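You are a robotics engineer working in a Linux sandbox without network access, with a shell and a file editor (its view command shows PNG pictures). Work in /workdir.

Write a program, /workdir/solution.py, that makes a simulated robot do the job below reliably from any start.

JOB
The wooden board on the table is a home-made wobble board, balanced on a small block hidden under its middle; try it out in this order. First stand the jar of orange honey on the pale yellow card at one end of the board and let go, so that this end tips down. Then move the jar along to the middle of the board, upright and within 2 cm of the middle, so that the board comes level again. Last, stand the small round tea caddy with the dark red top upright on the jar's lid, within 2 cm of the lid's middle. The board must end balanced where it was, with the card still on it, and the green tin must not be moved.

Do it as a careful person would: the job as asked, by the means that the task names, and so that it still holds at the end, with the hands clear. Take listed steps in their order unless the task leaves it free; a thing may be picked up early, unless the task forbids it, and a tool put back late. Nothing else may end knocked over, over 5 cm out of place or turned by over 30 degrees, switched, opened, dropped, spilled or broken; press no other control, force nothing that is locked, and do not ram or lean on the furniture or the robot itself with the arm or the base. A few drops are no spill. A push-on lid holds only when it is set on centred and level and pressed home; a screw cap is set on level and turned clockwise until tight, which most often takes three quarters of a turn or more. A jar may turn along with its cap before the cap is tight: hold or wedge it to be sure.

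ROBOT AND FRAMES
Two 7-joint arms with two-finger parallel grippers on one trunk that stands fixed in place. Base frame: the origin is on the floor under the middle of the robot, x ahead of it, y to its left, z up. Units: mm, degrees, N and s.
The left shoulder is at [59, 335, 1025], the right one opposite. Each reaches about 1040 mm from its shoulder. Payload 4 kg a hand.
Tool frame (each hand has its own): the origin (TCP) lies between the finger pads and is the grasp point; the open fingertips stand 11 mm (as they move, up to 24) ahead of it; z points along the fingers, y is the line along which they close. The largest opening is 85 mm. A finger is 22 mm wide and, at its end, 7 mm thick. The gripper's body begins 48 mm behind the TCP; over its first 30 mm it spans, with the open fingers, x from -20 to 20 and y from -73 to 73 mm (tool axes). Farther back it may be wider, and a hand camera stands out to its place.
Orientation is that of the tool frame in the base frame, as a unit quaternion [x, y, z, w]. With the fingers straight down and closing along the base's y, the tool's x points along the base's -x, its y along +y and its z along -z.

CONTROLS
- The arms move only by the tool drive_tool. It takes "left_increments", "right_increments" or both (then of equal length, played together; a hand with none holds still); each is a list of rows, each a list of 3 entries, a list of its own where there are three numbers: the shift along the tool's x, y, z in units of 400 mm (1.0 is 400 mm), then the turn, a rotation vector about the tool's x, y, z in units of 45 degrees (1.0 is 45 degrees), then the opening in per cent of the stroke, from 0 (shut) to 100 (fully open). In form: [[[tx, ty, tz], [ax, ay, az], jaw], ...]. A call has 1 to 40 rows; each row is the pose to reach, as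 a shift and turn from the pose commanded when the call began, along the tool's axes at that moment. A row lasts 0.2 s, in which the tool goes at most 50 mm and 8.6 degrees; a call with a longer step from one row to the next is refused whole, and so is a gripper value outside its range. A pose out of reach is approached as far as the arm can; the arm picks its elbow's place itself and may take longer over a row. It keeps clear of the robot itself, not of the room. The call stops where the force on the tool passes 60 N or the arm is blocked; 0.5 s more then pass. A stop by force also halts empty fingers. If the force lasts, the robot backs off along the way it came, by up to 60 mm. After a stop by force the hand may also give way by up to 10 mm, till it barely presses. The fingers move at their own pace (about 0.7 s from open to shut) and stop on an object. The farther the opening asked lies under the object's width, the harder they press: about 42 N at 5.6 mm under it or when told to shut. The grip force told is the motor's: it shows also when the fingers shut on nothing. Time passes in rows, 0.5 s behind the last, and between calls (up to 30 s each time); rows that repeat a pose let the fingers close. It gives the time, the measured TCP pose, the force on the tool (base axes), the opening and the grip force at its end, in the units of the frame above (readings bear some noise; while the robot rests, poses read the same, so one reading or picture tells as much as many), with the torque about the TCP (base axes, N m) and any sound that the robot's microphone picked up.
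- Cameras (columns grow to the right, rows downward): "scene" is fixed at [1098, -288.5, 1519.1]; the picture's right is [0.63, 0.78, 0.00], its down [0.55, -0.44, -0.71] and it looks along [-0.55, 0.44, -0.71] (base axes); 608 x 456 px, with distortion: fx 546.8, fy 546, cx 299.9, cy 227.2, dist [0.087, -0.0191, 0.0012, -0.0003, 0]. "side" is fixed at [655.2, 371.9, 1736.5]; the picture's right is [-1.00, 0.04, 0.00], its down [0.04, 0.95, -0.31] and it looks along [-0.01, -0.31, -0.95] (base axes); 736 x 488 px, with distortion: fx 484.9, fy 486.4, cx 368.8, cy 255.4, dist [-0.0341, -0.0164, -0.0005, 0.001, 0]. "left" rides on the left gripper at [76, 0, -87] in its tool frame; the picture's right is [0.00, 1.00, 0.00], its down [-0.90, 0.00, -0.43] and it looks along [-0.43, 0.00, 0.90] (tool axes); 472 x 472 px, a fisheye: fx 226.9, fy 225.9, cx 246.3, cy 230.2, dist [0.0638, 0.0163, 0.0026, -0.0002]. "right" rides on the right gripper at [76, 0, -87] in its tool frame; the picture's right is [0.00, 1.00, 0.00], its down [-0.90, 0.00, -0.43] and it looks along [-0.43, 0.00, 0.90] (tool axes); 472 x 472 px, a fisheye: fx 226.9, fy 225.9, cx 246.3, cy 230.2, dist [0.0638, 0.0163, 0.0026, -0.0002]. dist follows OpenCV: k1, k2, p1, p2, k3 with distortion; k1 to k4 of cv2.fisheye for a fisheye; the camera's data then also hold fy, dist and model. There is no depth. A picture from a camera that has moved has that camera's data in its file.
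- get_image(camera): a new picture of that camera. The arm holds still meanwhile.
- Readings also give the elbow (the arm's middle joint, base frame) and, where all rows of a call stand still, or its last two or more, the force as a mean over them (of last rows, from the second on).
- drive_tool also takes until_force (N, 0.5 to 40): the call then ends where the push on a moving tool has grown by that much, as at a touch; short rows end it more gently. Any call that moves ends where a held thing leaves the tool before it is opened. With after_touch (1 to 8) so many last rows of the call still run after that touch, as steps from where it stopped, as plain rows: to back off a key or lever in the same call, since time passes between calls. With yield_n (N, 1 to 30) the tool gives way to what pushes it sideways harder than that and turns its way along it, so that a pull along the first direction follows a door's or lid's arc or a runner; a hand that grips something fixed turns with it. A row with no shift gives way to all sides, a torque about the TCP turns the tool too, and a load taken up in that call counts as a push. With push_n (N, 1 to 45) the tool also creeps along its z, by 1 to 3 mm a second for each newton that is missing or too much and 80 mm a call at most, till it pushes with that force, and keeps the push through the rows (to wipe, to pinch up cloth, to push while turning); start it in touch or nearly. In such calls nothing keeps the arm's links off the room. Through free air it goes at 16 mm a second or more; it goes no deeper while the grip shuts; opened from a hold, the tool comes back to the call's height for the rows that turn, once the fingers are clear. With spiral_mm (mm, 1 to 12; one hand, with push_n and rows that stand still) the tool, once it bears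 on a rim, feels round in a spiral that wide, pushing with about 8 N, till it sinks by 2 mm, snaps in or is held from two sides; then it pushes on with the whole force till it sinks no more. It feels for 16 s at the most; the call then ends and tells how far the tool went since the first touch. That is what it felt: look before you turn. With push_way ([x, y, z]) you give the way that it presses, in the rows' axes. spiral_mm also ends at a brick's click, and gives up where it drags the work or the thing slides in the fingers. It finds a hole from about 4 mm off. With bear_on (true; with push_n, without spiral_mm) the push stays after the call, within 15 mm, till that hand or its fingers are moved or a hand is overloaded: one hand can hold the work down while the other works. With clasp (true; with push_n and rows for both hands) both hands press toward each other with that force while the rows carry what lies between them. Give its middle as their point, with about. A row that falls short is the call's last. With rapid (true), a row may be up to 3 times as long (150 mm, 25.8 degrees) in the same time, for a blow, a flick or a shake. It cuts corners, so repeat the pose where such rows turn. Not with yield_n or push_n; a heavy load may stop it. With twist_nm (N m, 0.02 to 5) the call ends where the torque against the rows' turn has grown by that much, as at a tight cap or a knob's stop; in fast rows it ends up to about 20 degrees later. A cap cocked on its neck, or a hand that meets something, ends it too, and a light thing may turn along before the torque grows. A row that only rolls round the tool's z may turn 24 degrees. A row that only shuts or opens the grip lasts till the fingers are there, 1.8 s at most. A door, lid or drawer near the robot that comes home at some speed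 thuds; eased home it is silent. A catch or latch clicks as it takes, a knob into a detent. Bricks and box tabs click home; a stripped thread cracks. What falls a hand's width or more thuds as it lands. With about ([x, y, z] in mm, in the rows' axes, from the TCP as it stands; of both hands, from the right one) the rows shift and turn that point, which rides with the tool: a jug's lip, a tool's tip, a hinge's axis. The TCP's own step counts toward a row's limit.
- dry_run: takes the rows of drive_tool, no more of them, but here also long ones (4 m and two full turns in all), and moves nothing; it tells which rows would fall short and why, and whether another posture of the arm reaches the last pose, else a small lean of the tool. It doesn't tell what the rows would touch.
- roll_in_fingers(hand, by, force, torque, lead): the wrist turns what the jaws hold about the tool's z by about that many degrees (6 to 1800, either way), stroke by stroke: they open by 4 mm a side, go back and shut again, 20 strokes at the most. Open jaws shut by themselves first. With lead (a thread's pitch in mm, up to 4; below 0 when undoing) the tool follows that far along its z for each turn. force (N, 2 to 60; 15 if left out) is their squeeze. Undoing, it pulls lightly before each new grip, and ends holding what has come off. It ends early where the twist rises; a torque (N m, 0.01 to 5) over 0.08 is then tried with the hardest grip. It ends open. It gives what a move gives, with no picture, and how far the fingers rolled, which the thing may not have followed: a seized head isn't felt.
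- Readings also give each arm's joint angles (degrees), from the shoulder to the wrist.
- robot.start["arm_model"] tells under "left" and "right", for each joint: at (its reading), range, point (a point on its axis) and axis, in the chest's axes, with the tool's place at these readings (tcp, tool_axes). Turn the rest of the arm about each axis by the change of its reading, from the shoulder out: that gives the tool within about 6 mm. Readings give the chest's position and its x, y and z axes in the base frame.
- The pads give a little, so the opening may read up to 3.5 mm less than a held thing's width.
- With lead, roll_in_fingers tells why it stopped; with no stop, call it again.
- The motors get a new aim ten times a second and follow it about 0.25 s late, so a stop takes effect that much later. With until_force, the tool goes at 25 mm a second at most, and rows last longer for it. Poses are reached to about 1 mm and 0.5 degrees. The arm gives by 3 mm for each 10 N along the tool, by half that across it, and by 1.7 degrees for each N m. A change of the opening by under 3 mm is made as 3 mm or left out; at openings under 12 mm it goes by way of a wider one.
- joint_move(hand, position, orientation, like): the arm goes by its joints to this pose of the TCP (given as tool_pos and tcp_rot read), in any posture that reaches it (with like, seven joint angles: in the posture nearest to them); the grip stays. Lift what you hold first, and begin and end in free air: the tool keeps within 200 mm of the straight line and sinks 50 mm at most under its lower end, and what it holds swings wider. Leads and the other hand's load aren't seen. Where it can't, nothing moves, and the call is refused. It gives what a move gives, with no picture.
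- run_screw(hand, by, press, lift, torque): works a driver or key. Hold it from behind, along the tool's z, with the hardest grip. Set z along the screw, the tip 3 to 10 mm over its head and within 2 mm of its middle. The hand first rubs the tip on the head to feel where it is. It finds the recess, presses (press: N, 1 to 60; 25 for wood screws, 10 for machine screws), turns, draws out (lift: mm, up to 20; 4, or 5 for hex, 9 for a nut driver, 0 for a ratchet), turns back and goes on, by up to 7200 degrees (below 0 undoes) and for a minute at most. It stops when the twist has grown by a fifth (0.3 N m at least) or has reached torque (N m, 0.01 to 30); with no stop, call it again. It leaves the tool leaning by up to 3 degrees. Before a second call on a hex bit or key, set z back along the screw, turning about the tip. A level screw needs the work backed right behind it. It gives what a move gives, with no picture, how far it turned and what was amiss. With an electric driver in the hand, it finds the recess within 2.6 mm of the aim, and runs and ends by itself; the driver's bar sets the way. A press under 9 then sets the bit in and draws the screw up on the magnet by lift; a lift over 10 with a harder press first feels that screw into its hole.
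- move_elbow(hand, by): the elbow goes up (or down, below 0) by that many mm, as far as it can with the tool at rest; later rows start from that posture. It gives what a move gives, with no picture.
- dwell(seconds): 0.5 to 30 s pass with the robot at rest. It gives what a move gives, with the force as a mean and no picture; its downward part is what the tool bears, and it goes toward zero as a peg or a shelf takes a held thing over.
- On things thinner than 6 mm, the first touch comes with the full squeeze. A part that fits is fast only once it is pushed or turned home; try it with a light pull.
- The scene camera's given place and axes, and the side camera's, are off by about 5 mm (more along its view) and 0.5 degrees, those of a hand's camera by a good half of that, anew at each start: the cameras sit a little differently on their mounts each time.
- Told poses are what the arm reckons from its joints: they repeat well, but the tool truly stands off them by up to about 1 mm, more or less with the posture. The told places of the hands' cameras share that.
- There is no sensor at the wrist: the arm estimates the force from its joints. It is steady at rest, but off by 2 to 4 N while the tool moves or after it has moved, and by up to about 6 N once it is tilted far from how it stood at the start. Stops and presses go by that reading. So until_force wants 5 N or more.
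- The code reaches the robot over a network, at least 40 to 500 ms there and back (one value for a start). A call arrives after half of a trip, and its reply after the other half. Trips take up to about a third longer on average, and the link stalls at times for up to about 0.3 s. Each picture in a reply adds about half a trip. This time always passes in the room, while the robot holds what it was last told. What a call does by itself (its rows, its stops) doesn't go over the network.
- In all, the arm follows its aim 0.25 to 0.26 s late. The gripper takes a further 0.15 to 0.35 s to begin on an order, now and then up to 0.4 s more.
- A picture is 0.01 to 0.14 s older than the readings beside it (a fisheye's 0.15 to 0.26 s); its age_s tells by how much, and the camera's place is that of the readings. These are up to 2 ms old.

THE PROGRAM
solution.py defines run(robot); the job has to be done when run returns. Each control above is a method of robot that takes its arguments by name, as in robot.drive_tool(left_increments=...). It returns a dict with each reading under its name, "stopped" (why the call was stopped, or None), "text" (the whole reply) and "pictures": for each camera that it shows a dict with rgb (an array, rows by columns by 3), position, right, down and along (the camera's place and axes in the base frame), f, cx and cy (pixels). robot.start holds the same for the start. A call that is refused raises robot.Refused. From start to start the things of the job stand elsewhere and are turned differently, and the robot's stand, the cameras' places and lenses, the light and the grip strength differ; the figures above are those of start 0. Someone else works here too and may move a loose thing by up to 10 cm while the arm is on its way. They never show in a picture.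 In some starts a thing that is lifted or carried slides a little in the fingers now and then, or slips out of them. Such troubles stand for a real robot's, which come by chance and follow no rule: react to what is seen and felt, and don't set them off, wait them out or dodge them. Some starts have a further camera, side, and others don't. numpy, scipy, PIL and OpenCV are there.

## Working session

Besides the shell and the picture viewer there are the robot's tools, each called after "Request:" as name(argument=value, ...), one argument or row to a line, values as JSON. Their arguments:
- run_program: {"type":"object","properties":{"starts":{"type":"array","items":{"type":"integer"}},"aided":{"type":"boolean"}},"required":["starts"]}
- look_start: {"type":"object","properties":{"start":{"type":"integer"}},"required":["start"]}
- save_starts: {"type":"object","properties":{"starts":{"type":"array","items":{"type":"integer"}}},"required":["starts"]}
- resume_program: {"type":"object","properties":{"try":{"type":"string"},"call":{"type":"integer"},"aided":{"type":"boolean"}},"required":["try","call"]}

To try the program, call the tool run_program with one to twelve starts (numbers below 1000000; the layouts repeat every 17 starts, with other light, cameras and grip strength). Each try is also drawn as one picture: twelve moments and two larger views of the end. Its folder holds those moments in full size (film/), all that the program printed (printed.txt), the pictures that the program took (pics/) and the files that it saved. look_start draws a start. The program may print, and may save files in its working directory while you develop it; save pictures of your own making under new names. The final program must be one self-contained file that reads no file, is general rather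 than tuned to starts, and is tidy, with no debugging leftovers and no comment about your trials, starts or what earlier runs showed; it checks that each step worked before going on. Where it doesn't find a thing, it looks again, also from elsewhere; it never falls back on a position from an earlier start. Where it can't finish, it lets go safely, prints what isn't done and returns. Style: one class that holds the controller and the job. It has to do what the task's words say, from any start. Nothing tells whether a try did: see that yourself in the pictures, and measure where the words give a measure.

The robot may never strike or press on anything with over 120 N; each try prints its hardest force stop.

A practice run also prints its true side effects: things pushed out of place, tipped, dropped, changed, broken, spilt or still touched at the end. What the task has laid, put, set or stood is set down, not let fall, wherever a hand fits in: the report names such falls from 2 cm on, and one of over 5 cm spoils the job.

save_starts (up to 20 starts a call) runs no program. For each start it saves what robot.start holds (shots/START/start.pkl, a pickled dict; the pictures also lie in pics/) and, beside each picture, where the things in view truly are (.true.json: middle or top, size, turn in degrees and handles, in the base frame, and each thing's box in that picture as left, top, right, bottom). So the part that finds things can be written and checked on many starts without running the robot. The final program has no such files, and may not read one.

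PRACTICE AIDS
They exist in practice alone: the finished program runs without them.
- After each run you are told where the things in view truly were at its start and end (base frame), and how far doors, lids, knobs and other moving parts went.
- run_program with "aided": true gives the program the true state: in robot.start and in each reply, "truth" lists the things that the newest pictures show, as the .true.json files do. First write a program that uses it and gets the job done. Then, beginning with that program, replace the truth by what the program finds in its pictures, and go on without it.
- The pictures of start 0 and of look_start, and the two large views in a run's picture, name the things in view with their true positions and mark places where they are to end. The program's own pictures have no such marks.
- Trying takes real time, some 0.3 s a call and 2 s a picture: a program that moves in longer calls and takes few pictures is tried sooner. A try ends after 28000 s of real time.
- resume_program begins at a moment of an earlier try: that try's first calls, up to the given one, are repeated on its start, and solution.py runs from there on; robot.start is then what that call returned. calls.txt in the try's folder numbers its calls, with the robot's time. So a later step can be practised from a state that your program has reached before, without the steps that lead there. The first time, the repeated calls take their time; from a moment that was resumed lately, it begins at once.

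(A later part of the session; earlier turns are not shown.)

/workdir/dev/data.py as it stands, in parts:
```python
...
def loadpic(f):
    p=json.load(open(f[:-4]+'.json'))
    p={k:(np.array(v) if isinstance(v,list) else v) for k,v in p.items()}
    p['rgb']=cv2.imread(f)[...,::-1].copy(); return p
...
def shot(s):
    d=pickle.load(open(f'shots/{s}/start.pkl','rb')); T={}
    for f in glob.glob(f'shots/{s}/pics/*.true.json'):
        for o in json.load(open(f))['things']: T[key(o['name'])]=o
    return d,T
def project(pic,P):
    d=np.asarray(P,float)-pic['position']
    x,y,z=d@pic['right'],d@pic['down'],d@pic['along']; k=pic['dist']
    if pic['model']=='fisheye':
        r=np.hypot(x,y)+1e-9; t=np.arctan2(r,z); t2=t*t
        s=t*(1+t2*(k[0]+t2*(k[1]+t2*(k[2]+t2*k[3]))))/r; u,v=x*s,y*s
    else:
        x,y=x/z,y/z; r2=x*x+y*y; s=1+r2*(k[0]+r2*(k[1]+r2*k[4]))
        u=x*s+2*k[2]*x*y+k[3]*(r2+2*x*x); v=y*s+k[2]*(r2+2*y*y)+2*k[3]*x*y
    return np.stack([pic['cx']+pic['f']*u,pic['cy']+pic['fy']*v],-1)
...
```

```bash
cd /workdir; cat > dev/vis.py <<'E'
import cv2
import numpy as np
from scipy.optimize import least_squares
from scipy.spatial.transform import Rotation as Rot

UP = np.array([0.0, 0.0, 1.0])
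LEVEL = Rot.identity()
TABLE = 750.0
BOARD_HALF = np.array([90.0, 130.0])
BOARD_THICK = 14.0
BOARD_TOP = TABLE + 28.0
CARD_HALF = np.array([40.0, 65.0])
LIGHT, RED, YELLOW = range(3)


def project(view, points):
    """Pixels at which a camera sees base-frame points."""
    d = points - view['position']
    x, y, z = d @ view['right'], d @ view['down'], d @ view['along']
    k = view['dist']
    if view['model'] == 'fisheye':
        r = np.hypot(x, y) + 1e-9
        t = np.arctan2(r, z)
        scale = t * np.polyval([k[3], k[2], k[1], k[0], 1], t * t) / r
        u, v = x * scale, y * scale
    else:
        x, y = x / np.maximum(z, 1), y / np.maximum(z, 1)
        r2 = np.minimum(x * x + y * y, 1.5)
        scale = np.polyval([k[4], k[1], k[0], 1], r2)
        u = x * scale + 2 * k[2] * x * y + k[3] * (r2 + 2 * x * x)
        v = y * scale + 2 * k[3] * x * y + k[2] * (r2 + 2 * y * y)
    return np.stack([view['cx'] + view['f'] * u, view['cy'] + view['fy'] * v], -1)


def colours(view, points):
    """Light, red and yellow at a 2-D array of points; NaN outside the picture."""
    pixels = project(view, points).astype(np.float32)
    return cv2.remap(view['colour'], pixels, None, cv2.INTER_LINEAR, borderValue=(np.nan,) * 3)


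def grid(centre, half, step, rot=LEVEL):
    """Points of a plane rectangle: rows go along its x, columns along its y."""
    x, y = (np.arange(-(h // step), h // step + 1) * step for h in np.broadcast_to(half, 2))
    local = np.stack(np.broadcast_arrays(x[:, None], y[None, :], 0.0), -1)
    return centre + local @ rot.as_matrix().T


def make_view(picture):
    """A picture with its colours told against the table top, which takes out light and cast."""
    view = {key: np.array(picture[key], float) for key in ('position', 'right', 'down', 'along', 'dist')}
    view.update({key: picture[key] for key in ('f', 'fy', 'cx', 'cy', 'model')})
    log = np.log(cv2.GaussianBlur(picture['rgb'].astype(np.float32), (0, 0), 0.7) + 10)
    view['colour'] = np.dstack([log.mean(2), log[..., 0] - log[..., 1], log[..., 1] - log[..., 2]])
    table = grid(np.array([830, 0, TABLE]), (270, 600), 15)
    rays = table - view['position']
    seen = colours(view, table)[rays @ view['along'] > 0.6 * np.linalg.norm(rays, axis=-1)]
    seen = seen[np.isfinite(seen[:, LIGHT])]
    if len(seen):
        seen = seen[seen[:, LIGHT] > np.percentile(seen[:, LIGHT], 75) - 0.5]
        view['colour'] -= np.median(seen, 0)
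    return view


def onto_plane(view, points, centre, rot=LEVEL):
    """Where the camera's rays through points meet a plane, in that plane's axes."""
    eye = rot.inv().apply(view['position'] - centre)
    rays = (points - view['position']) @ rot.as_matrix()
    return eye - rays * (eye[2] / rays[..., 2:])


def finger_offset(view, position, rot, opening):
    """How far a hand camera truly stands off its told place (tool axes), from the open fingertips."""
    half = opening / 2
    run = np.linspace(0, 1, 8)[:, None]
    tip = [9, half, 11] + run * [-18, 0, 0]
    lower = [-11, half, 9] + run * [0, 0, -20]
    upper = [11, half + 7, 8] + run * [0, 0, -14]
    points = np.r_[tip, lower, upper]
    outward = np.repeat([[0, 0, 1.5], [-1.5, 0, 0], [0, 1, 0]], len(run), 0)
    points, outward = (np.r_[a, a * [1, -1, 1]] for a in (points, outward))
    best = np.zeros(3)
    for step in (1.0, 0.25):
        shifts = best + step * (np.indices((17,) * 3).reshape(3, -1).T - 8)
        free, dark = (colours(view, position + (points + side * outward - shifts[:, None]) @ rot.as_matrix().T)
                      for side in (1, -1))
        score = np.nanmean(np.tanh(free - dark)[..., LIGHT], 1)
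        best = shifts[score.argmax()]
    return best, score.max()


def edge_points(view, points, normals, span, strength):
    """The strongest edge within span of each outline point, and how strong it is."""
    offsets = np.linspace(-span, span, 41)
    across = points[:, None] + offsets[:, None] * normals[:, None]
    width = 2.0 * np.linalg.norm(points.mean(0) - view['position']) / view['f'] / 2
    inner, outer = (colours(view, across + side * width * normals[:, None]) for side in (-1, 1))
    edge = np.nan_to_num(strength(inner, outer)) * (1 - 0.4 * (offsets / span) ** 2)
    best = np.arange(len(points)), edge.argmax(1)
    return across[best], edge[best]


def any_step(inner, outer):
    return np.linalg.norm((inner - outer) * [1, 2, 1.5], axis=-1)


def red_step(inner, outer):
    return (inner - outer)[..., RED]


def board_step(inner, outer):
    return red_step(inner, outer) * (np.minimum(inner, outer)[..., LIGHT] > -1.0)


def ring_guess(view, centre, reach, radius, heights, avoid=()):
    """The best round outline of this radius near centre, tried at each of the heights."""
    points = grid(centre, reach + 1.5 * radius, 1.0)
    image = colours(view, points) * np.float32([1, 2, 1.5])
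    image = cv2.GaussianBlur(image, (0, 0), 1.0)
    gx, gy = (np.nan_to_num(g) for g in np.gradient(image, axis=(0, 1)))
    power = (gx * gx + gy * gy).sum(-1) + 0.02 ** 2
    cos2, sin2 = (gx * gx - gy * gy).sum(-1) / power, (2 * gx * gy).sum(-1) / power
    eye, best = view['position'], (-1.0, centre)
    for height in heights:
        scale = (eye[2] - height) / (eye[2] - centre[2])
        r = radius / scale
        x, y = np.indices((2 * int(r + 4) + 1,) * 2) - int(r + 4)
        ring = np.exp(-0.5 * (np.hypot(x, y) - r) ** 2)
        angle = 2 * np.arctan2(y, x)
        score = sum(cv2.filter2D(part, -1, ring * wave(angle) / ring.sum(), borderType=cv2.BORDER_CONSTANT)
                    for part, wave in ((cos2, np.cos), (sin2, np.sin)))
        places = eye + (points - eye) * scale
        score[np.linalg.norm((places - centre)[..., :2], axis=-1) > reach] = -1
        for other in avoid:
            score[np.linalg.norm(places[..., :2] - other[:2], axis=-1) < 45] = -1
        peak = np.unravel_index(score.argmax(), score.shape)
        if score[peak] > best[0]:
            best = score[peak], places[peak]
    return best


def fit_disc(view, centre, radius, strength, rot=LEVEL):
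    """Centre of a disc of known radius from its rim, and the share of the rim that fits."""
    angles = np.linspace(0, 2 * np.pi, 72, endpoint=False)
    normals = rot.apply(np.c_[np.cos(angles), np.sin(angles), 0 * angles])
    for span in (4.0, 2.5, 2.0):
        rim, edge = edge_points(view, centre + radius * normals, normals, span, strength)
        rim = rim[edge > 0.06]
        if len(rim) < 12:
            return centre, 0.0
        fit = least_squares(lambda c: np.linalg.norm(onto_plane(view, rim, c, rot), axis=1) - radius,
                            centre, loss='cauchy', f_scale=0.7)
        centre = fit.x
    return centre, np.sum(np.abs(fit.fun) < 1.2) / len(angles)
E
cat > dev/e1.py <<'E'
import sys,time; sys.path.insert(0,'dev')
from data import run,loadpic,shot
from vis import *
np.set_printoptions(precision=1,suppress=True,linewidth=160)
MOUNT=np.array([76,0,-87.])
for s in range(1,13):
    L=run(f'runs/004_start{s}'); off={}
    for l in L:
        h=l['cam']
        if h not in('left','right'): continue
        v=make_view(loadpic(l['file'])); p=np.array(l['st'][h+'_tool_pos']); R=Rot.from_quat(l['st'][h+'_tcp_rot']); w=l['st'][h+'_gripper_width']
        if w>84 and l['tag'] in('survey','board','level','end','tipped'):
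            t=time.time(); o,sc=finger_offset(v,p,R,w); print(s,h,l['tag'],o,round(sc,2),'mount',R.inv().apply(v['position']-p),round(time.time()-t,2))
E
python dev/e1.py | awk '{print}' | head -60
```

```text
1 right survey [-3.   0.2  2.8] 0.45 mount [ 76.    0.2 -87.2] 0.09
1 left survey [-4.5  1.5 -3.5] 0.43 mount [ 77.   -0.3 -85.3] 0.06
1 right board [-2.5  0.8  2.5] 0.46 mount [ 75.5  -0.  -87.3] 0.07
1 right tipped [-3.   0.2  2.2] 0.45 mount [ 76.1   0.  -87.2] 0.06
1 left tipped [-4.5  1.2 -3.2] 0.43 mount [ 76.8  -0.2 -85.6] 0.06
1 right level [-3.5  0.5  2.5] 0.46 mount [ 76.6   0.  -87.3] 0.07
1 left level [-3.5  1.5 -3.2] 0.5 mount [ 76.1  -0.5 -85.4] 0.07
1 right end [-3.2  0.   2.8] 0.44 mount [ 76.1   0.5 -87.3] 0.06
1 left end [-4.2  1.5 -3. ] 0.53 mount [ 76.8  -0.2 -86. ] 0.07
2 right survey [-1.8 -1.8 -4.5] 0.42 mount [ 77.   -0.2 -86.8] 0.06
2 left survey [ 0.2  2.  -2. ] 0.37 mount [ 75.9   0.4 -86.3] 0.07
2 right board [-0.8 -1.2 -4.8] 0.43 mount [ 76.   -0.7 -86.8] 0.07
2 right tipped [-1.2 -1.8 -4.2] 0.44 mount [ 76.6  -0.1 -87. ] 0.06
2 left tipped [ 0.   2.  -1.8] 0.39 mount [ 76.2   0.3 -86.4] 0.07
2 right level [-2.2 -1.8 -4. ] 0.43 mount [ 77.4  -0.4 -87.2] 0.06
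2 left level [ 0.8  2.2 -2.8] 0.45 mount [ 75.2  -0.2 -85.4] 0.06
2 right end [-1.5 -1.8 -4.2] 0.42 mount [ 76.5  -0.3 -87.1] 0.07
2 left end [-0.2  1.8 -1.8] 0.46 mount [ 76.4   0.5 -86.5] 0.06
3 right survey [-2.8  1.8  2.5] 0.36 mount [ 76.7  -0.4 -87.3] 0.07
3 left survey [-0.8  0.2 -3.5] 0.41 mount [ 75.8   0.3 -86.3] 0.07
3 right board [-2.8  1.5  2.5] 0.4 mount [ 76.8   0.  -87.3] 0.07
3 right tipped [7.  1.8 2.5] 0.35 mount [ 76.8  -0.2 -87.1] 0.06
3 left tipped [-1.2  0.2 -3.2] 0.41 mount [ 76.1   0.2 -86.3] 0.07
3 right level [6.8 1.8 3. ] 0.32 mount [ 77.2  -0.5 -87.3] 0.07
3 left level [-1.5  0.  -3.8] 0.41 mount [ 76.4   0.1 -86.1] 0.07
3 right end [6.8 1.8 1.8] 0.29 mount [ 76.9  -0.2 -86.9] 0.06
3 left end [-0.8  0.2 -4. ] 0.42 mount [ 75.9   0.1 -85.9] 0.06
4 right survey [-5.  2.  0.] 0.4 mount [ 76.6  -0.7 -87.1] 0.07
4 left survey [-2.2  1.5  2. ] 0.39 mount [ 75.9   0.9 -86.2] 0.07
4 right board [-5.5  2.5  0.2] 0.41 mount [ 76.9  -1.5 -87.4] 0.07
4 right tipped [-5.2  1.8 -0.2] 0.42 mount [ 76.6  -0.3 -87. ] 0.06
4 left tipped [-2.5  1.8  2. ] 0.4 mount [ 76.1   0.4 -86.3] 0.07
4 right level [-5.2  1.5  0. ] 0.4 mount [ 76.8  -0.3 -87. ] 0.07
4 left level [-2.5  1.8  1.8] 0.47 mount [ 76.5   0.7 -85.9] 0.06
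4 right end [-5.2  2.  -0.2] 0.4 mount [ 76.7  -0.8 -87. ] 0.07
4 left end [-3.   2.2  2.2] 0.47 mount [ 77.    0.1 -86.1] 0.06
5 right survey [-2.8  1.8  2.8] 0.43 mount [ 75.9   0.  -87.3] 0.06
5 left survey [-2.2 -0.8  4.8] 0.37 mount [ 76.4   0.2 -86.1] 0.06
5 right board [-3.5  2.2  2.5] 0.42 mount [ 76.9  -0.6 -87.3] 0.07
5 right tipped [-2.8  2.   2.8] 0.47 mount [ 76.2  -0.4 -87.3] 0.06
5 left tipped [-2.  -0.8  4.8] 0.38 mount [ 76.3   0.2 -86.3] 0.06
5 right level [-2.5  2.8  3. ] 0.46 mount [ 76.1  -1.1 -87.5] 0.06
5 left level [-1.5 -0.8  5. ] 0.45 mount [ 75.9   0.  -86.4] 0.07
5 right end [-3.   1.8  2.2] 0.41 mount [ 76.1   0.1 -87.2] 0.06
5 left end [-2.  -0.5  4.2] 0.45 mount [ 76.8  -0.1 -85.6] 0.06
6 right survey [-1.5  2.2  3.8] 0.42 mount [ 76.7   0.4 -86.8] 0.06
6 left survey [-4.  -0.2  2. ] 0.44 mount [ 76.   -0.2 -86.6] 0.07
6 right board [-0.5  3.   3.8] 0.46 mount [ 75.9  -0.2 -86.9] 0.06
6 right tipped [-1.5  2.2  3.5] 0.48 mount [ 76.9   0.5 -86.9] 0.07
6 left tipped [-4.2 -0.5  1.8] 0.45 mount [ 75.9  -0.4 -86.3] 0.06
6 right level [-1.2  2.2  3.8] 0.45 mount [ 76.6   0.4 -86.8] 0.06
6 left level [-3.8 -1.   2. ] 0.44 mount [ 75.4   0.1 -86.9] 0.06
6 right end [7.8 2.5 3. ] 0.38 mount [ 76.9   0.3 -86.8] 0.07
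6 left end [-4.2 -0.2  1.5] 0.45 mount [ 76.1  -0.5 -86.1] 0.06
7 right survey [-1.8 -3.2  2. ] 0.35 mount [ 76.1  -0.5 -86.9] 0.06
7 left survey [-2.   3.  -0.2] 0.39 mount [ 75.8  -0.2 -86.1] 0.06
7 right board [-1.5 -3.5  2. ] 0.36 mount [ 75.7   0.2 -86.9] 0.06
7 right tipped [-1.5 -3.2  1.8] 0.39 mount [ 76.   -0.5 -87.1] 0.06
7 left tipped [-2.5  2.8  0. ] 0.39 mount [ 76.2  -0.6 -86.3] 0.06
7 right level [-1.2 -3.2  1.5] 0.38 mount [ 75.9  -0.5 -86.6] 0.06
```

```bash
cd /workdir; cat > dev/e2.py <<'E'
import sys,time; sys.path.insert(0,'dev')
from data import run,loadpic,shot
from vis import *
np.set_printoptions(precision=1,suppress=True,linewidth=160,sign=' ')
def axes(v): return np.c_[v['right'],v['down'],v['along']]
rng=np.random.default_rng(0)
for s in (1,2,4,5,6,9,11):
    L=run(f'runs/004_start{s}'); off={}; d,_=shot(s); mount={}
    for h in('left','right'):
        p=d['pictures'][h]; R=Rot.from_quat(d[h+'_tcp_rot']); mount[h]=(R.inv().apply(np.array(p['position'])-d[h+'_tool_pos']),R.inv()*Rot.from_matrix(axes(p)))
    for l in L:
        h=l['cam']
        if h not in('left','right'): continue
        v=make_view(loadpic(l['file'])); R=Rot.from_matrix(axes(v))*mount[h][1].inv(); p=v['position']-R.apply(mount[h][0]); w=l['st'][h+'_gripper_width']
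        if l['tag']=='survey': off[h],sc=finger_offset(v,p,R,w); print(s,h,'off',off[h],mount[h][0]); continue
        k='caddy' if 'caddy' in l['tag'] or l['tag']=='over_jar' else 'jar'
        if l['tag'] in('board','end') or k not in l['truth'] or (l['tag']=='tipped' and h=='left'): continue
        o=l['truth'][k]
        if o['tilt']>1: continue
        top=np.array(o['centre'])+UP*o['size'][2]/2
        rad=32 if k=='jar' else 22
        t=time.time(); sc,c=ring_guess(v,top+[*rng.uniform(-50,50,2),0],110,rad,[top[2]])
        c,q=fit_disc(v,c,rad,any_step if k=='jar' else red_step)
        e=c-top; D=v['position'][2]-top[2]; flat=onto_plane(v,c,top); 
        v2=dict(v,position=v['position']+R.apply(off[h])); c2=c+R.apply(off[h]); flat2=onto_plane(v2,c2,top)
        print('  ',h[0],l['tag'].ljust(12),'%.2f %.2f D%4d'%(sc,q,D),'flat',R.inv().apply(flat),'corr',R.inv().apply(flat2),'r %.1f rcorr %.1f'%(rad*D/(D-e[2]),rad*(v2['position'][2]-top[2])/(D-e[2])),round(time.time()-t,2))
E
python dev/e2.py
```

```text
1 right off [-3.5  0.5  2.8] [ 77.   -0.2 -87.1]
1 left off [-4.   0.8 -3.2] [ 76.6   0.2 -85.7]
   r hover_jar    0.92 1.00 D 163 flat [-0.1 -0.6 -0.1] corr [-0.9 -0.1 -0.6] r 32.2 rcorr 31.3 0.03
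   r down_jar     0.82 0.94 D  93 flat [ 0.  0.  0.] corr [-0.6  0.5 -0.4] r 32.6 rcorr 31.2 0.03
   r held_jar     0.85 1.00 D  93 flat [ 0.1 -0.3  0.1] corr [-0.5  0.2 -0.4] r 32.6 rcorr 31.1 0.03
   r over_mid     0.81 0.99 D  93 flat [ 0.2 -0.6  0.2] corr [-0.4 -0.1 -0.3] r 32.7 rcorr 31.2 0.03
   r level        0.79 0.96 D 203 flat [-0.2 -0.3 -0.1] corr [-3.1  0.2 -1.7] r 33.5 rcorr 32.8 0.03
   l level        0.72 0.90 D 202 flat [ 2.9 -1.1  1.5] corr [-1.4 -0.3 -0.7] r 32.5 rcorr 32.6 0.03
   l hover_caddy  0.98 1.00 D 172 flat [ 3.9 -1.5  2.7] corr [-0.4 -0.7 -0.3] r 21.4 rcorr 21.4 0.03
   l down_caddy   0.97 1.00 D 102 flat [ 3.9 -1.3  2.8] corr [-0.3 -0.6 -0.2] r 21.3 rcorr 21.4 0.03
   l held_caddy   0.96 1.00 D 102 flat [ 3.6 -1.3  2.6] corr [-0.6 -0.5 -0.4] r 21.4 rcorr 21.4 0.03
   l over_jar     0.96 1.00 D 102 flat [ 4.1 -1.5  2.9] corr [-0.1 -0.7 -0.1] r 21.3 rcorr 21.4 0.03
2 right off [-0.8 -2.  -4.5] [ 75.9   0.  -87. ]
2 left off [-0.8  2.2 -2. ] [ 76.7  -0.3 -86.3]
   r hover_jar    0.82 1.00 D 163 flat [ 2.8  1.2  2. ] corr [ 0.1 -0.8  0.1] r 30.6 rcorr 31.2 0.03
   r down_jar     0.57 0.94 D  92 flat [ 3.2  1.6  2.3] corr [ 0.3 -0.3  0.2] r 30.2 rcorr 31.3 0.03
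   r held_jar     0.53 1.00 D  92 flat [ 3.2  0.8  2.2] corr [ 0.3 -1.1  0.2] r 30.1 rcorr 31.1 0.03
   r over_mid     0.54 1.00 D  92 flat [ 3.7  1.6  2.6] corr [ 0.8 -0.3  0.6] r 30.3 rcorr 31.4 0.03
   r level        0.82 0.99 D 204 flat [ 1.   0.7  0.5] corr [-0.3 -1.3 -0.2] r 32.5 rcorr 33.1 0.03
   l level        0.73 0.83 D 202 flat [-2.2 -2.  -1.2] corr [-3.4  0.3 -1.8] r 32.2 rcorr 32.4 0.03
   l hover_caddy  0.96 1.00 D 172 flat [ 0.2 -1.2  0.1] corr [-1.3  1.1 -0.9] r 20.8 rcorr 21.0 0.03
   l down_caddy   0.93 1.00 D 102 flat [ 0.5 -1.1  0.3] corr [-1.1  1.2 -0.8] r 20.8 rcorr 21.0 0.03
   l held_caddy   0.92 1.00 D 102 flat [ 0.6 -1.3  0.4] corr [-1.   0.9 -0.7] r 20.8 rcorr 21.0 0.03
   l lost_caddy   0.96 1.00 D 172 flat [ 0.5 -1.2  0.4] corr [-1.   1.  -0.7] r 20.8 rcorr 21.0 0.03
   l hover_caddy  0.96 1.00 D 172 flat [ 0.2 -1.2  0.1] corr [-1.3  1.  -1. ] r 20.9 rcorr 21.0 0.03
   l down_caddy   0.94 1.00 D 102 flat [ 0.3 -1.1  0.2] corr [-1.3  1.1 -0.9] r 20.7 rcorr 21.0 0.03
   l held_caddy   0.92 1.00 D 102 flat [ 0.3 -1.3  0.2] corr [-1.2  0.9 -0.9] r 20.8 rcorr 21.0 0.03
   l over_jar     0.93 1.00 D 102 flat [ 0.7 -1.5  0.5] corr [-0.8  0.7 -0.6] r 20.9 rcorr 21.1 0.03
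4 right off [-5.   0.8 -0.2] [ 76.6   0.8 -86.9]
4 left off [-2.2  2.8  2.2] [ 76.1  -0.4 -86.4]
   r hover_jar    0.90 1.00 D 163 flat [ 3.5 -3.3  2.4] corr [ 0.1 -2.5  0.1] r 31.9 rcorr 31.4 0.03
   r down_jar     0.80 0.94 D  93 flat [ 3.2 -2.3  2.2] corr [-0.1 -1.5 -0.1] r 32.0 rcorr 31.1 0.03
   r held_jar     0.82 1.00 D  93 flat [ 3.6 -1.8  2.5] corr [ 0.3 -1.   0.2] r 31.9 rcorr 31.0 0.03
   r over_mid     0.81 1.00 D  93 flat [ 3.4 -2.5  2.3] corr [ 0.1 -1.8  0.1] r 32.0 rcorr 31.1 0.03
   r level        0.80 0.96 D 203 flat [ 2.5 -1.5  1.3] corr [-2.2 -0.7 -1.2] r 33.3 rcorr 33.0 0.03
   l level        0.82 0.90 D 202 flat [ 1.4 -3.1  0.7] corr [-0.1 -0.3 -0. ] r 33.6 rcorr 33.1 0.03
   l hover_caddy  0.96 1.00 D 172 flat [-0.1 -2.6 -0. ] corr [-0.3  0.2 -0.2] r 21.9 rcorr 21.5 0.03
   l down_caddy   0.96 1.00 D 102 flat [-0.3 -3.  -0.2] corr [-0.5 -0.1 -0.3] r 22.1 rcorr 21.4 0.03
   l held_caddy   0.95 1.00 D 102 flat [-0.3 -2.5 -0.2] corr [-0.4  0.3 -0.3] r 22.1 rcorr 21.4 0.03
   l over_jar     0.95 1.00 D 103 flat [-0.7 -3.6 -0.5] corr [-0.8 -0.8 -0.6] r 22.2 rcorr 21.6 0.03
5 right off [-3.2  1.5  2.8] [ 76.7   0.2 -87. ]
5 left off [-1.5 -0.8  5. ] [ 75.9  -0.  -86.4]
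   r hover_jar    0.50 0.67 D 163 flat [ 12.1   2.3   8.5] corr [ 12.6   4.3   8.8] r 31.5 rcorr 30.7 0.03
   r hover_jar    0.90 1.00 D 163 flat [-0.9 -2.5 -0.6] corr [-1.4 -0.8 -0.9] r 31.8 rcorr 31.0 0.03
   r hover_jar    0.90 1.00 D 163 flat [-0.3 -2.  -0.2] corr [-0.9 -0.4 -0.7] r 31.9 rcorr 31.1 0.03
   r down_jar     0.83 0.96 D  93 flat [-0.7 -1.7 -0.5] corr [-1.1 -0.1 -0.8] r 32.4 rcorr 30.9 0.03
   r held_jar     0.85 0.99 D  93 flat [ 0.2 -1.9  0.2] corr [-0.2 -0.3 -0.1] r 32.3 rcorr 30.9 0.03
   r over_mid     0.85 1.00 D  92 flat [ 0.  -2.5  0. ] corr [-0.4 -0.9 -0.3] r 32.3 rcorr 30.9 0.03
   r level        0.83 1.00 D 203 flat [-0.9 -3.9 -0.5] corr [-3.5 -2.4 -1.9] r 33.5 rcorr 32.8 0.03
   l level        0.80 0.90 D 202 flat [-1.9  2.6 -1. ] corr [-2.   1.7 -1. ] r 33.3 rcorr 32.5 0.03
   l hover_caddy  0.96 1.00 D 172 flat [-2.7  2.2 -1.9] corr [-1.   1.4 -0.7] r 21.7 rcorr 21.1 0.03
   l down_caddy   0.96 1.00 D 102 flat [-2.3  2.1 -1.6] corr [-0.3  1.3 -0.2] r 22.2 rcorr 21.2 0.03
   l held_caddy   0.95 1.00 D 102 flat [-2.8  1.9 -1.9] corr [-0.8  1.2 -0.6] r 22.2 rcorr 21.2 0.03
   l over_jar     0.94 1.00 D 103 flat [-2.3  2.4 -1.6] corr [-0.4  1.6 -0.3] r 22.3 rcorr 21.2 0.03
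6 right off [-0.8  3.5  3.8] [ 75.9  -0.7 -87.1]
6 left off [-4.5 -0.8  1.5] [ 76.5   0.2 -86.2]
   r hover_jar    0.92 1.00 D 163 flat [-1.2 -2.2 -0.9] corr [ 0.3  1.4  0.2] r 32.0 rcorr 31.3 0.03
   r down_jar     0.84 0.97 D  93 flat [-1.  -1.4 -0.7] corr [ 0.7  2.2  0.5] r 32.8 rcorr 31.6 0.03
   r held_jar     0.86 0.94 D  94 flat [-1.  -2.  -0.7] corr [ 0.6  1.6  0.5] r 32.8 rcorr 31.6 0.03
   r released_jar 0.83 0.99 D 128 flat [-0.6 -1.2 -0.3] corr [ 1.1  2.5  0.5] r 32.3 rcorr 31.4 0.03
   r tipped       0.84 0.96 D 233 flat [-0.1 -2.8 -0. ] corr [ 0.3 -0.4  0.2] r 33.3 rcorr 32.8 0.03
   r hover_jar    0.46 0.49 D 162 flat [108.2 -18.   74.4] corr [108.7 -13.6  74.7] r 31.2 rcorr 30.5 0.04
   r hover_jar    0.90 1.00 D 163 flat [-0.5 -2.2 -0.3] corr [ 1.   1.4  0.7] r 32.3 rcorr 31.6 0.03
   r down_jar     0.81 0.96 D  93 flat [-0.9 -2.  -0.6] corr [ 0.8  1.7  0.6] r 32.9 rcorr 31.6 0.03
   r held_jar     0.84 0.99 D  93 flat [-0.8 -1.8 -0.5] corr [ 0.9  1.8  0.6] r 32.8 rcorr 31.6 0.03
   r over_mid     0.79 0.97 D  94 flat [-1.  -2.  -0.7] corr [ 0.7  1.6  0.5] r 33.0 rcorr 31.8 0.03
   r level        0.62 0.82 D 233 flat [-0.6  1.1 -0.3] corr [ 1.1  2.6  0.6] r 31.4 rcorr 30.9 0.03
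   l level        0.70 0.96 D 232 flat [ 3.7  0.2  2. ] corr [ 0.2 -3.3  0.1] r 33.0 rcorr 32.5 0.03
   l hover_caddy  0.97 1.00 D 171 flat [ 1.1  0.9  0.7] corr [-1.1  0.1 -0.7] r 21.7 rcorr 21.3 0.03
   l down_caddy   0.97 1.00 D 101 flat [ 0.9  0.6  0.6] corr [-1.1 -0.2 -0.7] r 22.1 rcorr 21.3 0.03
   l held_caddy   0.96 1.00 D 102 flat [ 1.1  0.7  0.8] corr [-0.9 -0.1 -0.6] r 22.1 rcorr 21.3 0.03
   l over_jar     0.96 1.00 D 102 flat [ 1.3  0.9  0.9] corr [-0.7  0.1 -0.5] r 22.1 rcorr 21.2 0.03
9 right off [-4.5 -0.2  7.5] [ 76.7  -0.2 -86.9]
9 left off [ 1.8 -0.8 -0.2] [ 76.    0.  -85.8]
   r hover_jar    0.89 1.00 D 163 flat [-2.4 -0.2 -1.7] corr [-1.2 -0.4 -0.9] r 32.9 rcorr 31.2 0.03
   r down_jar     0.55 0.96 D  93 flat [-2.6  0.5 -1.9] corr [-0.9  0.3 -0.6] r 34.2 rcorr 31.0 0.03
   r held_jar     0.62 0.99 D  93 flat [-2.8 -0.1 -2. ] corr [-1.1 -0.4 -0.8] r 34.2 rcorr 31.0 0.03
   l hover_caddy  0.95 1.00 D 173 flat [-1.6  1.1 -1.2] corr [-0.7  0.4 -0.5] r 20.9 rcorr 21.1 0.03
   l down_caddy   0.94 1.00 D 102 flat [-1.7  1.1 -1.2] corr [-0.8  0.4 -0.6] r 20.8 rcorr 21.0 0.03
   l held_caddy   0.91 1.00 D 103 flat [-2.2  1.  -1.5] corr [-1.2  0.3 -0.9] r 20.8 rcorr 21.1 0.03
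   l over_jar     0.92 1.00 D 103 flat [-1.7  0.8 -1.2] corr [-0.8  0.1 -0.5] r 20.8 rcorr 21.1 0.03
11 right off [-4.  -1.   4.5] [ 76.4   0.4 -87.1]
11 left off [-2.  -0.2  0.5] [ 76.1  -0.4 -86.2]
   r hover_jar    0.91 1.00 D 162 flat [-0.1 -0.1 -0.1] corr [-0.3 -1.2 -0.2] r 32.4 rcorr 31.2 0.03
   r down_jar     0.77 0.97 D  93 flat [-0.2  0.5 -0.1] corr [-0.1 -0.6 -0.1] r 33.2 rcorr 31.1 0.03
   r held_jar     0.81 0.99 D  93 flat [-0.2  0.1 -0.1] corr [-0.1 -1.  -0.1] r 33.3 rcorr 31.2 0.03
   r lost_jar     0.66 0.83 D 163 flat [ 0.1 -1.8  0. ] corr [-0.1 -1.6 -0.1] r 32.7 rcorr 31.5 0.03
   r hover_jar    0.90 1.00 D 163 flat [ 0.3 -0.4  0.2] corr [ 0.1 -1.4  0.1] r 32.5 rcorr 31.3 0.03
   r down_jar     0.76 0.93 D  93 flat [ 0.4 -0.2  0.2] corr [ 0.4 -1.2  0.3] r 33.2 rcorr 31.1 0.03
   r held_jar     0.81 1.00 D  93 flat [-0.4  0.2 -0.3] corr [-0.3 -0.9 -0.2] r 33.2 rcorr 31.1 0.03
   r over_mid     0.74 1.00 D  93 flat [ 0.5 -0.2  0.3] corr [ 0.6 -1.3  0.4] r 33.5 rcorr 31.3 0.03
   r level        0.81 0.99 D 204 flat [ 0.6  0.1  0.3] corr [-2.6 -1.  -1.4] r 34.0 rcorr 33.0 0.03
   l level        0.79 0.97 D 201 flat [ 0.5  0.6  0.2] corr [-1.2  0.3 -0.6] r 32.6 rcorr 32.4 0.03
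   l hover_caddy  0.97 1.00 D 172 flat [ 0.7  1.5  0.5] corr [-0.4  1.2 -0.3] r 21.6 rcorr 21.4 0.03
   l down_caddy   0.97 1.00 D 102 flat [ 0.4  1.3  0.3] corr [-0.6  1.  -0.4] r 21.8 rcorr 21.4 0.03
   l held_caddy   0.96 1.00 D 102 flat [ 0.3  0.7  0.2] corr [-0.7  0.4 -0.5] r 21.7 rcorr 21.4 0.03
   l over_jar     0.96 1.00 D 102 flat [ 0.  1.  0.] corr [-0.9  0.7 -0.7] r 21.8 rcorr 21.4 0.03
```

```bash
cd /workdir; cat >> dev/vis.py <<'E'


def turned(yaw):
    return Rot.from_euler('z', yaw, degrees=True)


def ramp(value, low, high):
    """0 under low and where nothing is seen, 1 over high."""
    return np.nan_to_num(np.clip((value - low) / (high - low), 0, 1))


def best_rectangle(votes, half, step, yaw_step):
    """Index, yaw and score of the rectangle that holds the most votes and has the fewest round it."""
    reach = int((np.hypot(*half) + 20) / step)
    x, y = (np.indices((2 * reach + 1,) * 2) - reach) * step
    best = (-np.inf,)
    for yaw in np.arange(-90, 90, yaw_step):
        c, s = np.cos(np.radians(yaw)), np.sin(np.radians(yaw))
        out = np.maximum(np.abs(c * x + s * y) - half[0], np.abs(c * y - s * x) - half[1])
        kernel = np.where(out < 0, 1.0, -1.0 * (out < 12))
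        score = cv2.filter2D(votes, -1, kernel / np.sum(out < 0), borderType=cv2.BORDER_CONSTANT)
        peak = np.unravel_index(score.argmax(), score.shape)
        best = max(best, (score[peak], yaw, peak))
    return best


def work_area(height):
    return grid(np.array([830, 0, height]), (380, 720), 4.0)


def wood(colour):
    return ramp(colour[..., RED], 0.05, 0.11) * ramp(colour[..., LIGHT], -1.3, -1.0)


def honey(colour):
    return ramp(colour[..., YELLOW], 0.45, 0.7) * ramp(colour[..., RED], 0.08, 0.16)


def dark_red(colour):
    return ramp(colour[..., RED], 0.28, 0.4) * ramp(-colour[..., YELLOW], -0.25, -0.1)


def green(colour):
    return ramp(-colour[..., RED], 0.25, 0.4) * ramp(colour[..., YELLOW], 0.1, 0.3)


def board_guess(views):
    """Rough middle and turn of the board's top from all views, or None."""
    points = work_area(BOARD_TOP)
    seen = [colours(view, points) for view in views]
    looks = sum(ramp(colour[..., LIGHT], -1.3, -1.0) for colour in seen)
    votes = sum(wood(colour) for colour in seen) / np.maximum(looks, 1)
    score, yaw, peak = best_rectangle(votes, BOARD_HALF, 4.0, 6)
    return (points[peak], turned(yaw)) if score > 0.3 else None


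def colour_guess(views, colour, height, band):
    """Rough place of a thing from its colour at this height: on its top, or on a band of this radius."""
    points = work_area(height)
    votes = 0
    for view in views:
        toward = (view['position'] - points) * [1, 1, 0]
        toward /= np.linalg.norm(toward, axis=-1, keepdims=True) + 1e-6
        found = cv2.GaussianBlur(colour(colours(view, points + 0.8 * band * toward)), (0, 0), 3)
        votes = votes + np.minimum(found, 0.3) + 0.3 * found
    peak = np.unravel_index(votes.argmax(), votes.shape)
    return points[peak], votes[peak]


def fit_board(view, middle, rot):
    """Middle and turn of the board's top from its four edges, and the share of them that fits."""
    outward = np.repeat([[1, 0, 0], [0, 1, 0], [-1, 0, 0], [0, -1, 0]], 30, 0)
    sideways = np.cross(UP, outward) * np.tile(np.linspace(-0.9, 0.9, 30), 4)[:, None]
    outline = (outward + sideways) * [*BOARD_HALF, 0]
    limit = np.sum(outline * outward, 1)
    for span in (25.0, 12.0, 6.0, 4.0):
        eye = rot.inv().apply(view['position'] - middle)
        depth = np.where(outward @ eye > limit, BOARD_THICK - 2, 2.0)[:, None] * UP
        points = middle + rot.apply(outline - depth)
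        rim, edge = edge_points(view, points, rot.apply(outward), span, board_step)
        use = edge > 0.05
        if use.sum() < 30:
            return middle, rot, 0.0

        def misfit(pose):
            turn = Rot.from_rotvec(pose[3:], degrees=True)
            eye = turn.inv().apply(view['position'] - pose[:3]) + depth
            rays = (rim - view['position']) @ turn.as_matrix()
            local = eye - rays * (eye[:, 2:] / rays[:, 2:])
            return (np.sum(local * outward, 1) - limit)[use]

        def with_prior(pose):
            return np.r_[misfit(pose), 0.5 * (pose[2] - BOARD_TOP), 0.1 * pose[3:5]]

        pose = least_squares(with_prior, np.r_[middle, rot.as_rotvec(degrees=True)],
                             loss='cauchy', f_scale=span / 4).x
        middle, rot = pose[:3], Rot.from_rotvec(pose[3:], degrees=True)
    return middle, rot, np.mean(np.abs(misfit(pose)) < 1.5) * use.mean()


def find_card(view, middle, rot):
    """Middle and yaw of the card in the board's axes, and how much of it is seen there."""
    points = grid(middle, BOARD_HALF - 4, 2.0, rot)
    colour = colours(view, points)
    votes = (1 - 2 * wood(colour)) * ramp(colour[..., LIGHT], -1.3, -1.0)
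    score, yaw, peak = best_rectangle(votes, CARD_HALF, 2.0, 3)
    return rot.inv().apply(points[peak] - middle), yaw, score
E
cat > dev/e3.py <<'E'
import sys,time,os; sys.path.insert(0,'dev')
from data import run,loadpic,shot
from vis import *
np.set_printoptions(precision=1,suppress=True,linewidth=160,sign=' ')
def coarse(views,T):
    t=time.time(); b=board_guess(views); out=[]
    out.append('board '+(str((b[0]-T['board']['centre'])[:2])+' %3d'%b[1].as_rotvec(degrees=True)[2] if b else 'NONE'))
    for k,col,z,band in(('jar',honey,818,35),('caddy',dark_red,790,0),('tin',green,780,37)):
        p,v=colour_guess(views,col,z,band)
        out.append(k+' %s %.2f'%((p-T[k]['centre'])[:2] if k in T else p[:2],v))
    print(*out,round(time.time()-t,2)); return b
if __name__=='__main__':
  print('scene only')
  for s in sorted(map(int,os.listdir('shots'))):
    d,T=shot(s); print(s,end=' '); coarse([make_view(d['pictures']['scene'])],T)
  print('survey without side')
  for s in range(1,13):
    L=[l for l in run(f'runs/004_start{s}') if l['tag']=='survey' and l['cam']!='side']; T={}
    for l in L: T.update(l['truth'])
    print(s,end=' '); coarse([make_view(loadpic(l['file'])) for l in L],T)
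E
python dev/e3.py
```

```text
scene only
0 board [14. -6.]   0 jar [14. -3.] 0.42 caddy [11. -6.] 0.45 tin [ 450. -720.] 0.00 0.12
1 board [-10.  12.]   0 jar [-8. 16.] 0.50 caddy [-7.  5.] 0.46 tin [ 926. -356.] 0.56 0.12
2 board [ 6.  8.]   0 jar [  7.  14.] 0.47 caddy [ 5.  4.] 0.47 tin [ 934. -392.] 0.49 0.11
3 board [  6.  12.]   0 jar [ 6.  9.] 0.53 caddy [ 7. -2.] 0.45 tin [1002. -204.] 0.56 0.11
4 board [  2.  10.]   0 jar [ 4.  5.] 0.47 caddy [-2.  4.] 0.44 tin [ 910. -348.] 0.53 0.11
5 board [-6. -2.]   0 jar [-1. -4.] 0.49 caddy [-11.  11.] 0.41 tin [ 914. -396.] 0.06 0.11
6 board [10. -2.]   0 jar [ 9. -1.] 0.49 caddy [ 6. -9.] 0.47 tin [ 942. -372.] 0.54 0.11
7 board [ 2. -6.]   0 jar [ 3.  3.] 0.43 caddy [ 4. -9.] 0.44 tin [ 894. -360.] 0.43 0.11
8 board [  6. -12.]   0 jar [  1. -28.] 0.50 caddy [  4. -11.] 0.46 tin [ 974. -380.] 0.48 0.11
9 board [-6. -2.]   0 jar [ 1. -3.] 0.38 caddy [-12.  -5.] 0.41 tin [ 450. -720.] 0.00 0.11
10 board [-10.  -8.]   0 jar [-9. -6.] 0.45 caddy [-14.  -5.] 0.46 tin [ 450. -720.] 0.00 0.11
11 board [-14.  -2.]   0 jar [-7. -2.] 0.42 caddy [-15.  -2.] 0.44 tin [ 450. -720.] 0.00 0.11
12 board [-10.   6.]   0 jar [-9.  4.] 0.47 caddy [-20.   9.] 0.44 tin [ 870. -256.] 0.54 0.11
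13 board [-6. -6.]   0 jar [-9. -9.] 0.48 caddy [ -3. -11.] 0.44 tin [ 998. -372.] 0.55 0.11
14 board [  6.  10.]   0 jar [ 6.  6.] 0.52 caddy [ 6.  1.] 0.46 tin [ 898. -356.] 0.54 0.11
15 board [ 14.  12.]   0 jar [ 11.  11.] 0.50 caddy [ 10.   3.] 0.46 tin [ 942. -188.] 0.51 0.11
16 board [ 2. -6.]   0 jar [ 3. -2.] 0.45 caddy [ 7. -6.] 0.21 tin [ 970. -204.] 0.54 0.11
101 board [ 10.   2.]   0 jar [ 7.  6.] 0.51 caddy [ 3. -6.] 0.45 tin [ 966. -224.] 0.52 0.11
102 board [ 10.   2.]   0 jar [ 10.   5.] 0.45 caddy [-1.  2.] 0.46 tin [ 450. -720.] 0.00 0.11
103 board [ 10.   8.]   0 jar [ 8.  8.] 0.48 caddy [ 5.  5.] 0.43 tin [ 942. -356.] 0.51 0.11
104 board [-2. -8.]   0 jar [ -1. -10.] 0.48 caddy [-3.  0.] 0.38 tin [ 450. -720.] 0.00 0.1
105 board [-10.  -8.]   0 jar [-6. -7.] 0.43 caddy [ -5. -10.] 0.27 tin [1022. -208.] 0.50 0.11
106 board [-6. -2.]   0 jar [-12. -11.] 0.51 caddy [-10.  -4.] 0.46 tin [ 890. -376.] 0.54 0.11
107 board [-2. -2.]   0 jar [-1. -4.] 0.49 caddy [-11.  -1.] 0.44 tin [ 922. -436.] 0.49 0.11
108 board [-10. -14.]   0 jar [-11. -17.] 0.26 caddy [-10. -13.] 0.43 tin [ 450. -720.] 0.00 0.11
109 board [-2.  2.]   0 jar [ 3.  3.] 0.48 caddy [ 0.  3.] 0.42 tin [-433. -370.] 0.00 0.11
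110 board [ 2.  4.]   0 jar [ 1.  0.] 0.52 caddy [ 0. -7.] 0.46 tin [ 938. -348.] 0.57 0.11
111 board [-10.  -2.]   0 jar [ 1.  1.] 0.43 caddy [-12.  -1.] 0.38 tin [ 450. -720.] 0.00 0.11
112 board [-6.  0.]   0 jar [-9. -2.] 0.47 caddy [-18.  -1.] 0.45 tin [ 962. -412.] 0.47 0.11
113 board [ -6. -10.]   0 jar [ -3. -10.] 0.45 caddy [ -7. -10.] 0.46 tin [ 450. -720.] 0.00 0.11
114 board [-2. 10.]   0 jar [-1.  0.] 0.45 caddy [-8. 25.] 0.42 tin [ 450. -720.] 0.00 0.11
115 board [-2.  2.]   0 jar [-13.  -1.] 0.47 caddy [-7.  1.] 0.44 tin [ 990. -352.] 0.46 0.1
116 board [ 10.   6.]   0 jar [ 6.  2.] 0.56 caddy [ 6.  1.] 0.47 tin [ 450. -720.] 0.00 0.1
117 board [ 14. -12.]   0 jar [ 11. -17.] 0.53 caddy [  6. -21.] 0.45 tin [ 974. -228.] 0.52 0.11
118 board [  2.  10.]   0 jar [ 7.  6.] 0.50 caddy [-1.  2.] 0.45 tin [ 962. -216.] 0.53 0.11
119 board [14. -2.]   0 jar [ 18.   1.] 0.45 caddy [ 7. -2.] 0.45 tin [ 450. -720.] 0.00 0.1
120 board [-2. -8.]   0 jar [-4. -8.] 0.48 caddy [-11.  -7.] 0.44 tin [ 958. -384.] 0.50 0.11
survey without side
1 board [-2.  4.]   0 jar [-8. 16.] 0.50 caddy [ 1.  1.] 1.31 tin [-12.   1.] 1.64 0.16
2 board [-2.  8.]   0 jar [ 11.  18.] 0.88 caddy [ 5.  0.] 1.30 tin [-12.   5.] 1.62 0.15
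3 board [ 2.  4.]   0 jar [-2.  9.] 1.06 caddy [ 3. -6.] 0.89 tin [1002. -200.] 1.14 0.16
4 board [ 2.  6.]   0 jar [ 4.  5.] 1.01 caddy [ 2.  4.] 1.28 tin [-6. -2.] 1.64 0.16
5 board [-6.  2.]   0 jar [-5.  0.] 0.68 caddy [-3.  3.] 1.27 tin [ 946. -420.] 1.01 0.15
6 board [ 2.  2.]   0 jar [ 9.  3.] 1.01 caddy [ 6. -1.] 1.18 tin [-4. -7.] 1.67 0.16
7 board [ 2. -2.]   0 jar [-1.  3.] 0.74 caddy [ 4. -1.] 1.30 tin [ 890. -360.] 1.59 0.16
8 board [-2.  8.]   0 jar [  1. -28.] 0.50 caddy [ 0. -7.] 0.89 tin [ 942. -348.] 1.00 0.15
9 board [-6.  6.]   0 jar [ 1.  1.] 0.69 caddy [-8. -5.] 0.83 tin [1046. -360.] 1.16 0.16
10 board [-6.  4.]   0 jar [-5.  2.] 0.86 caddy [-10.  -9.] 0.46 tin [ 946. -392.] 1.16 0.15
11 board [-2.  2.]   0 jar [-7. -2.] 0.45 caddy [-7. -2.] 1.31 tin [1034. -364.] 1.16 0.14
12 board [-2.  2.]   0 jar [-5. -4.] 1.00 caddy [-4. 13.] 0.55 tin [ 870. -256.] 1.12 0.14
```

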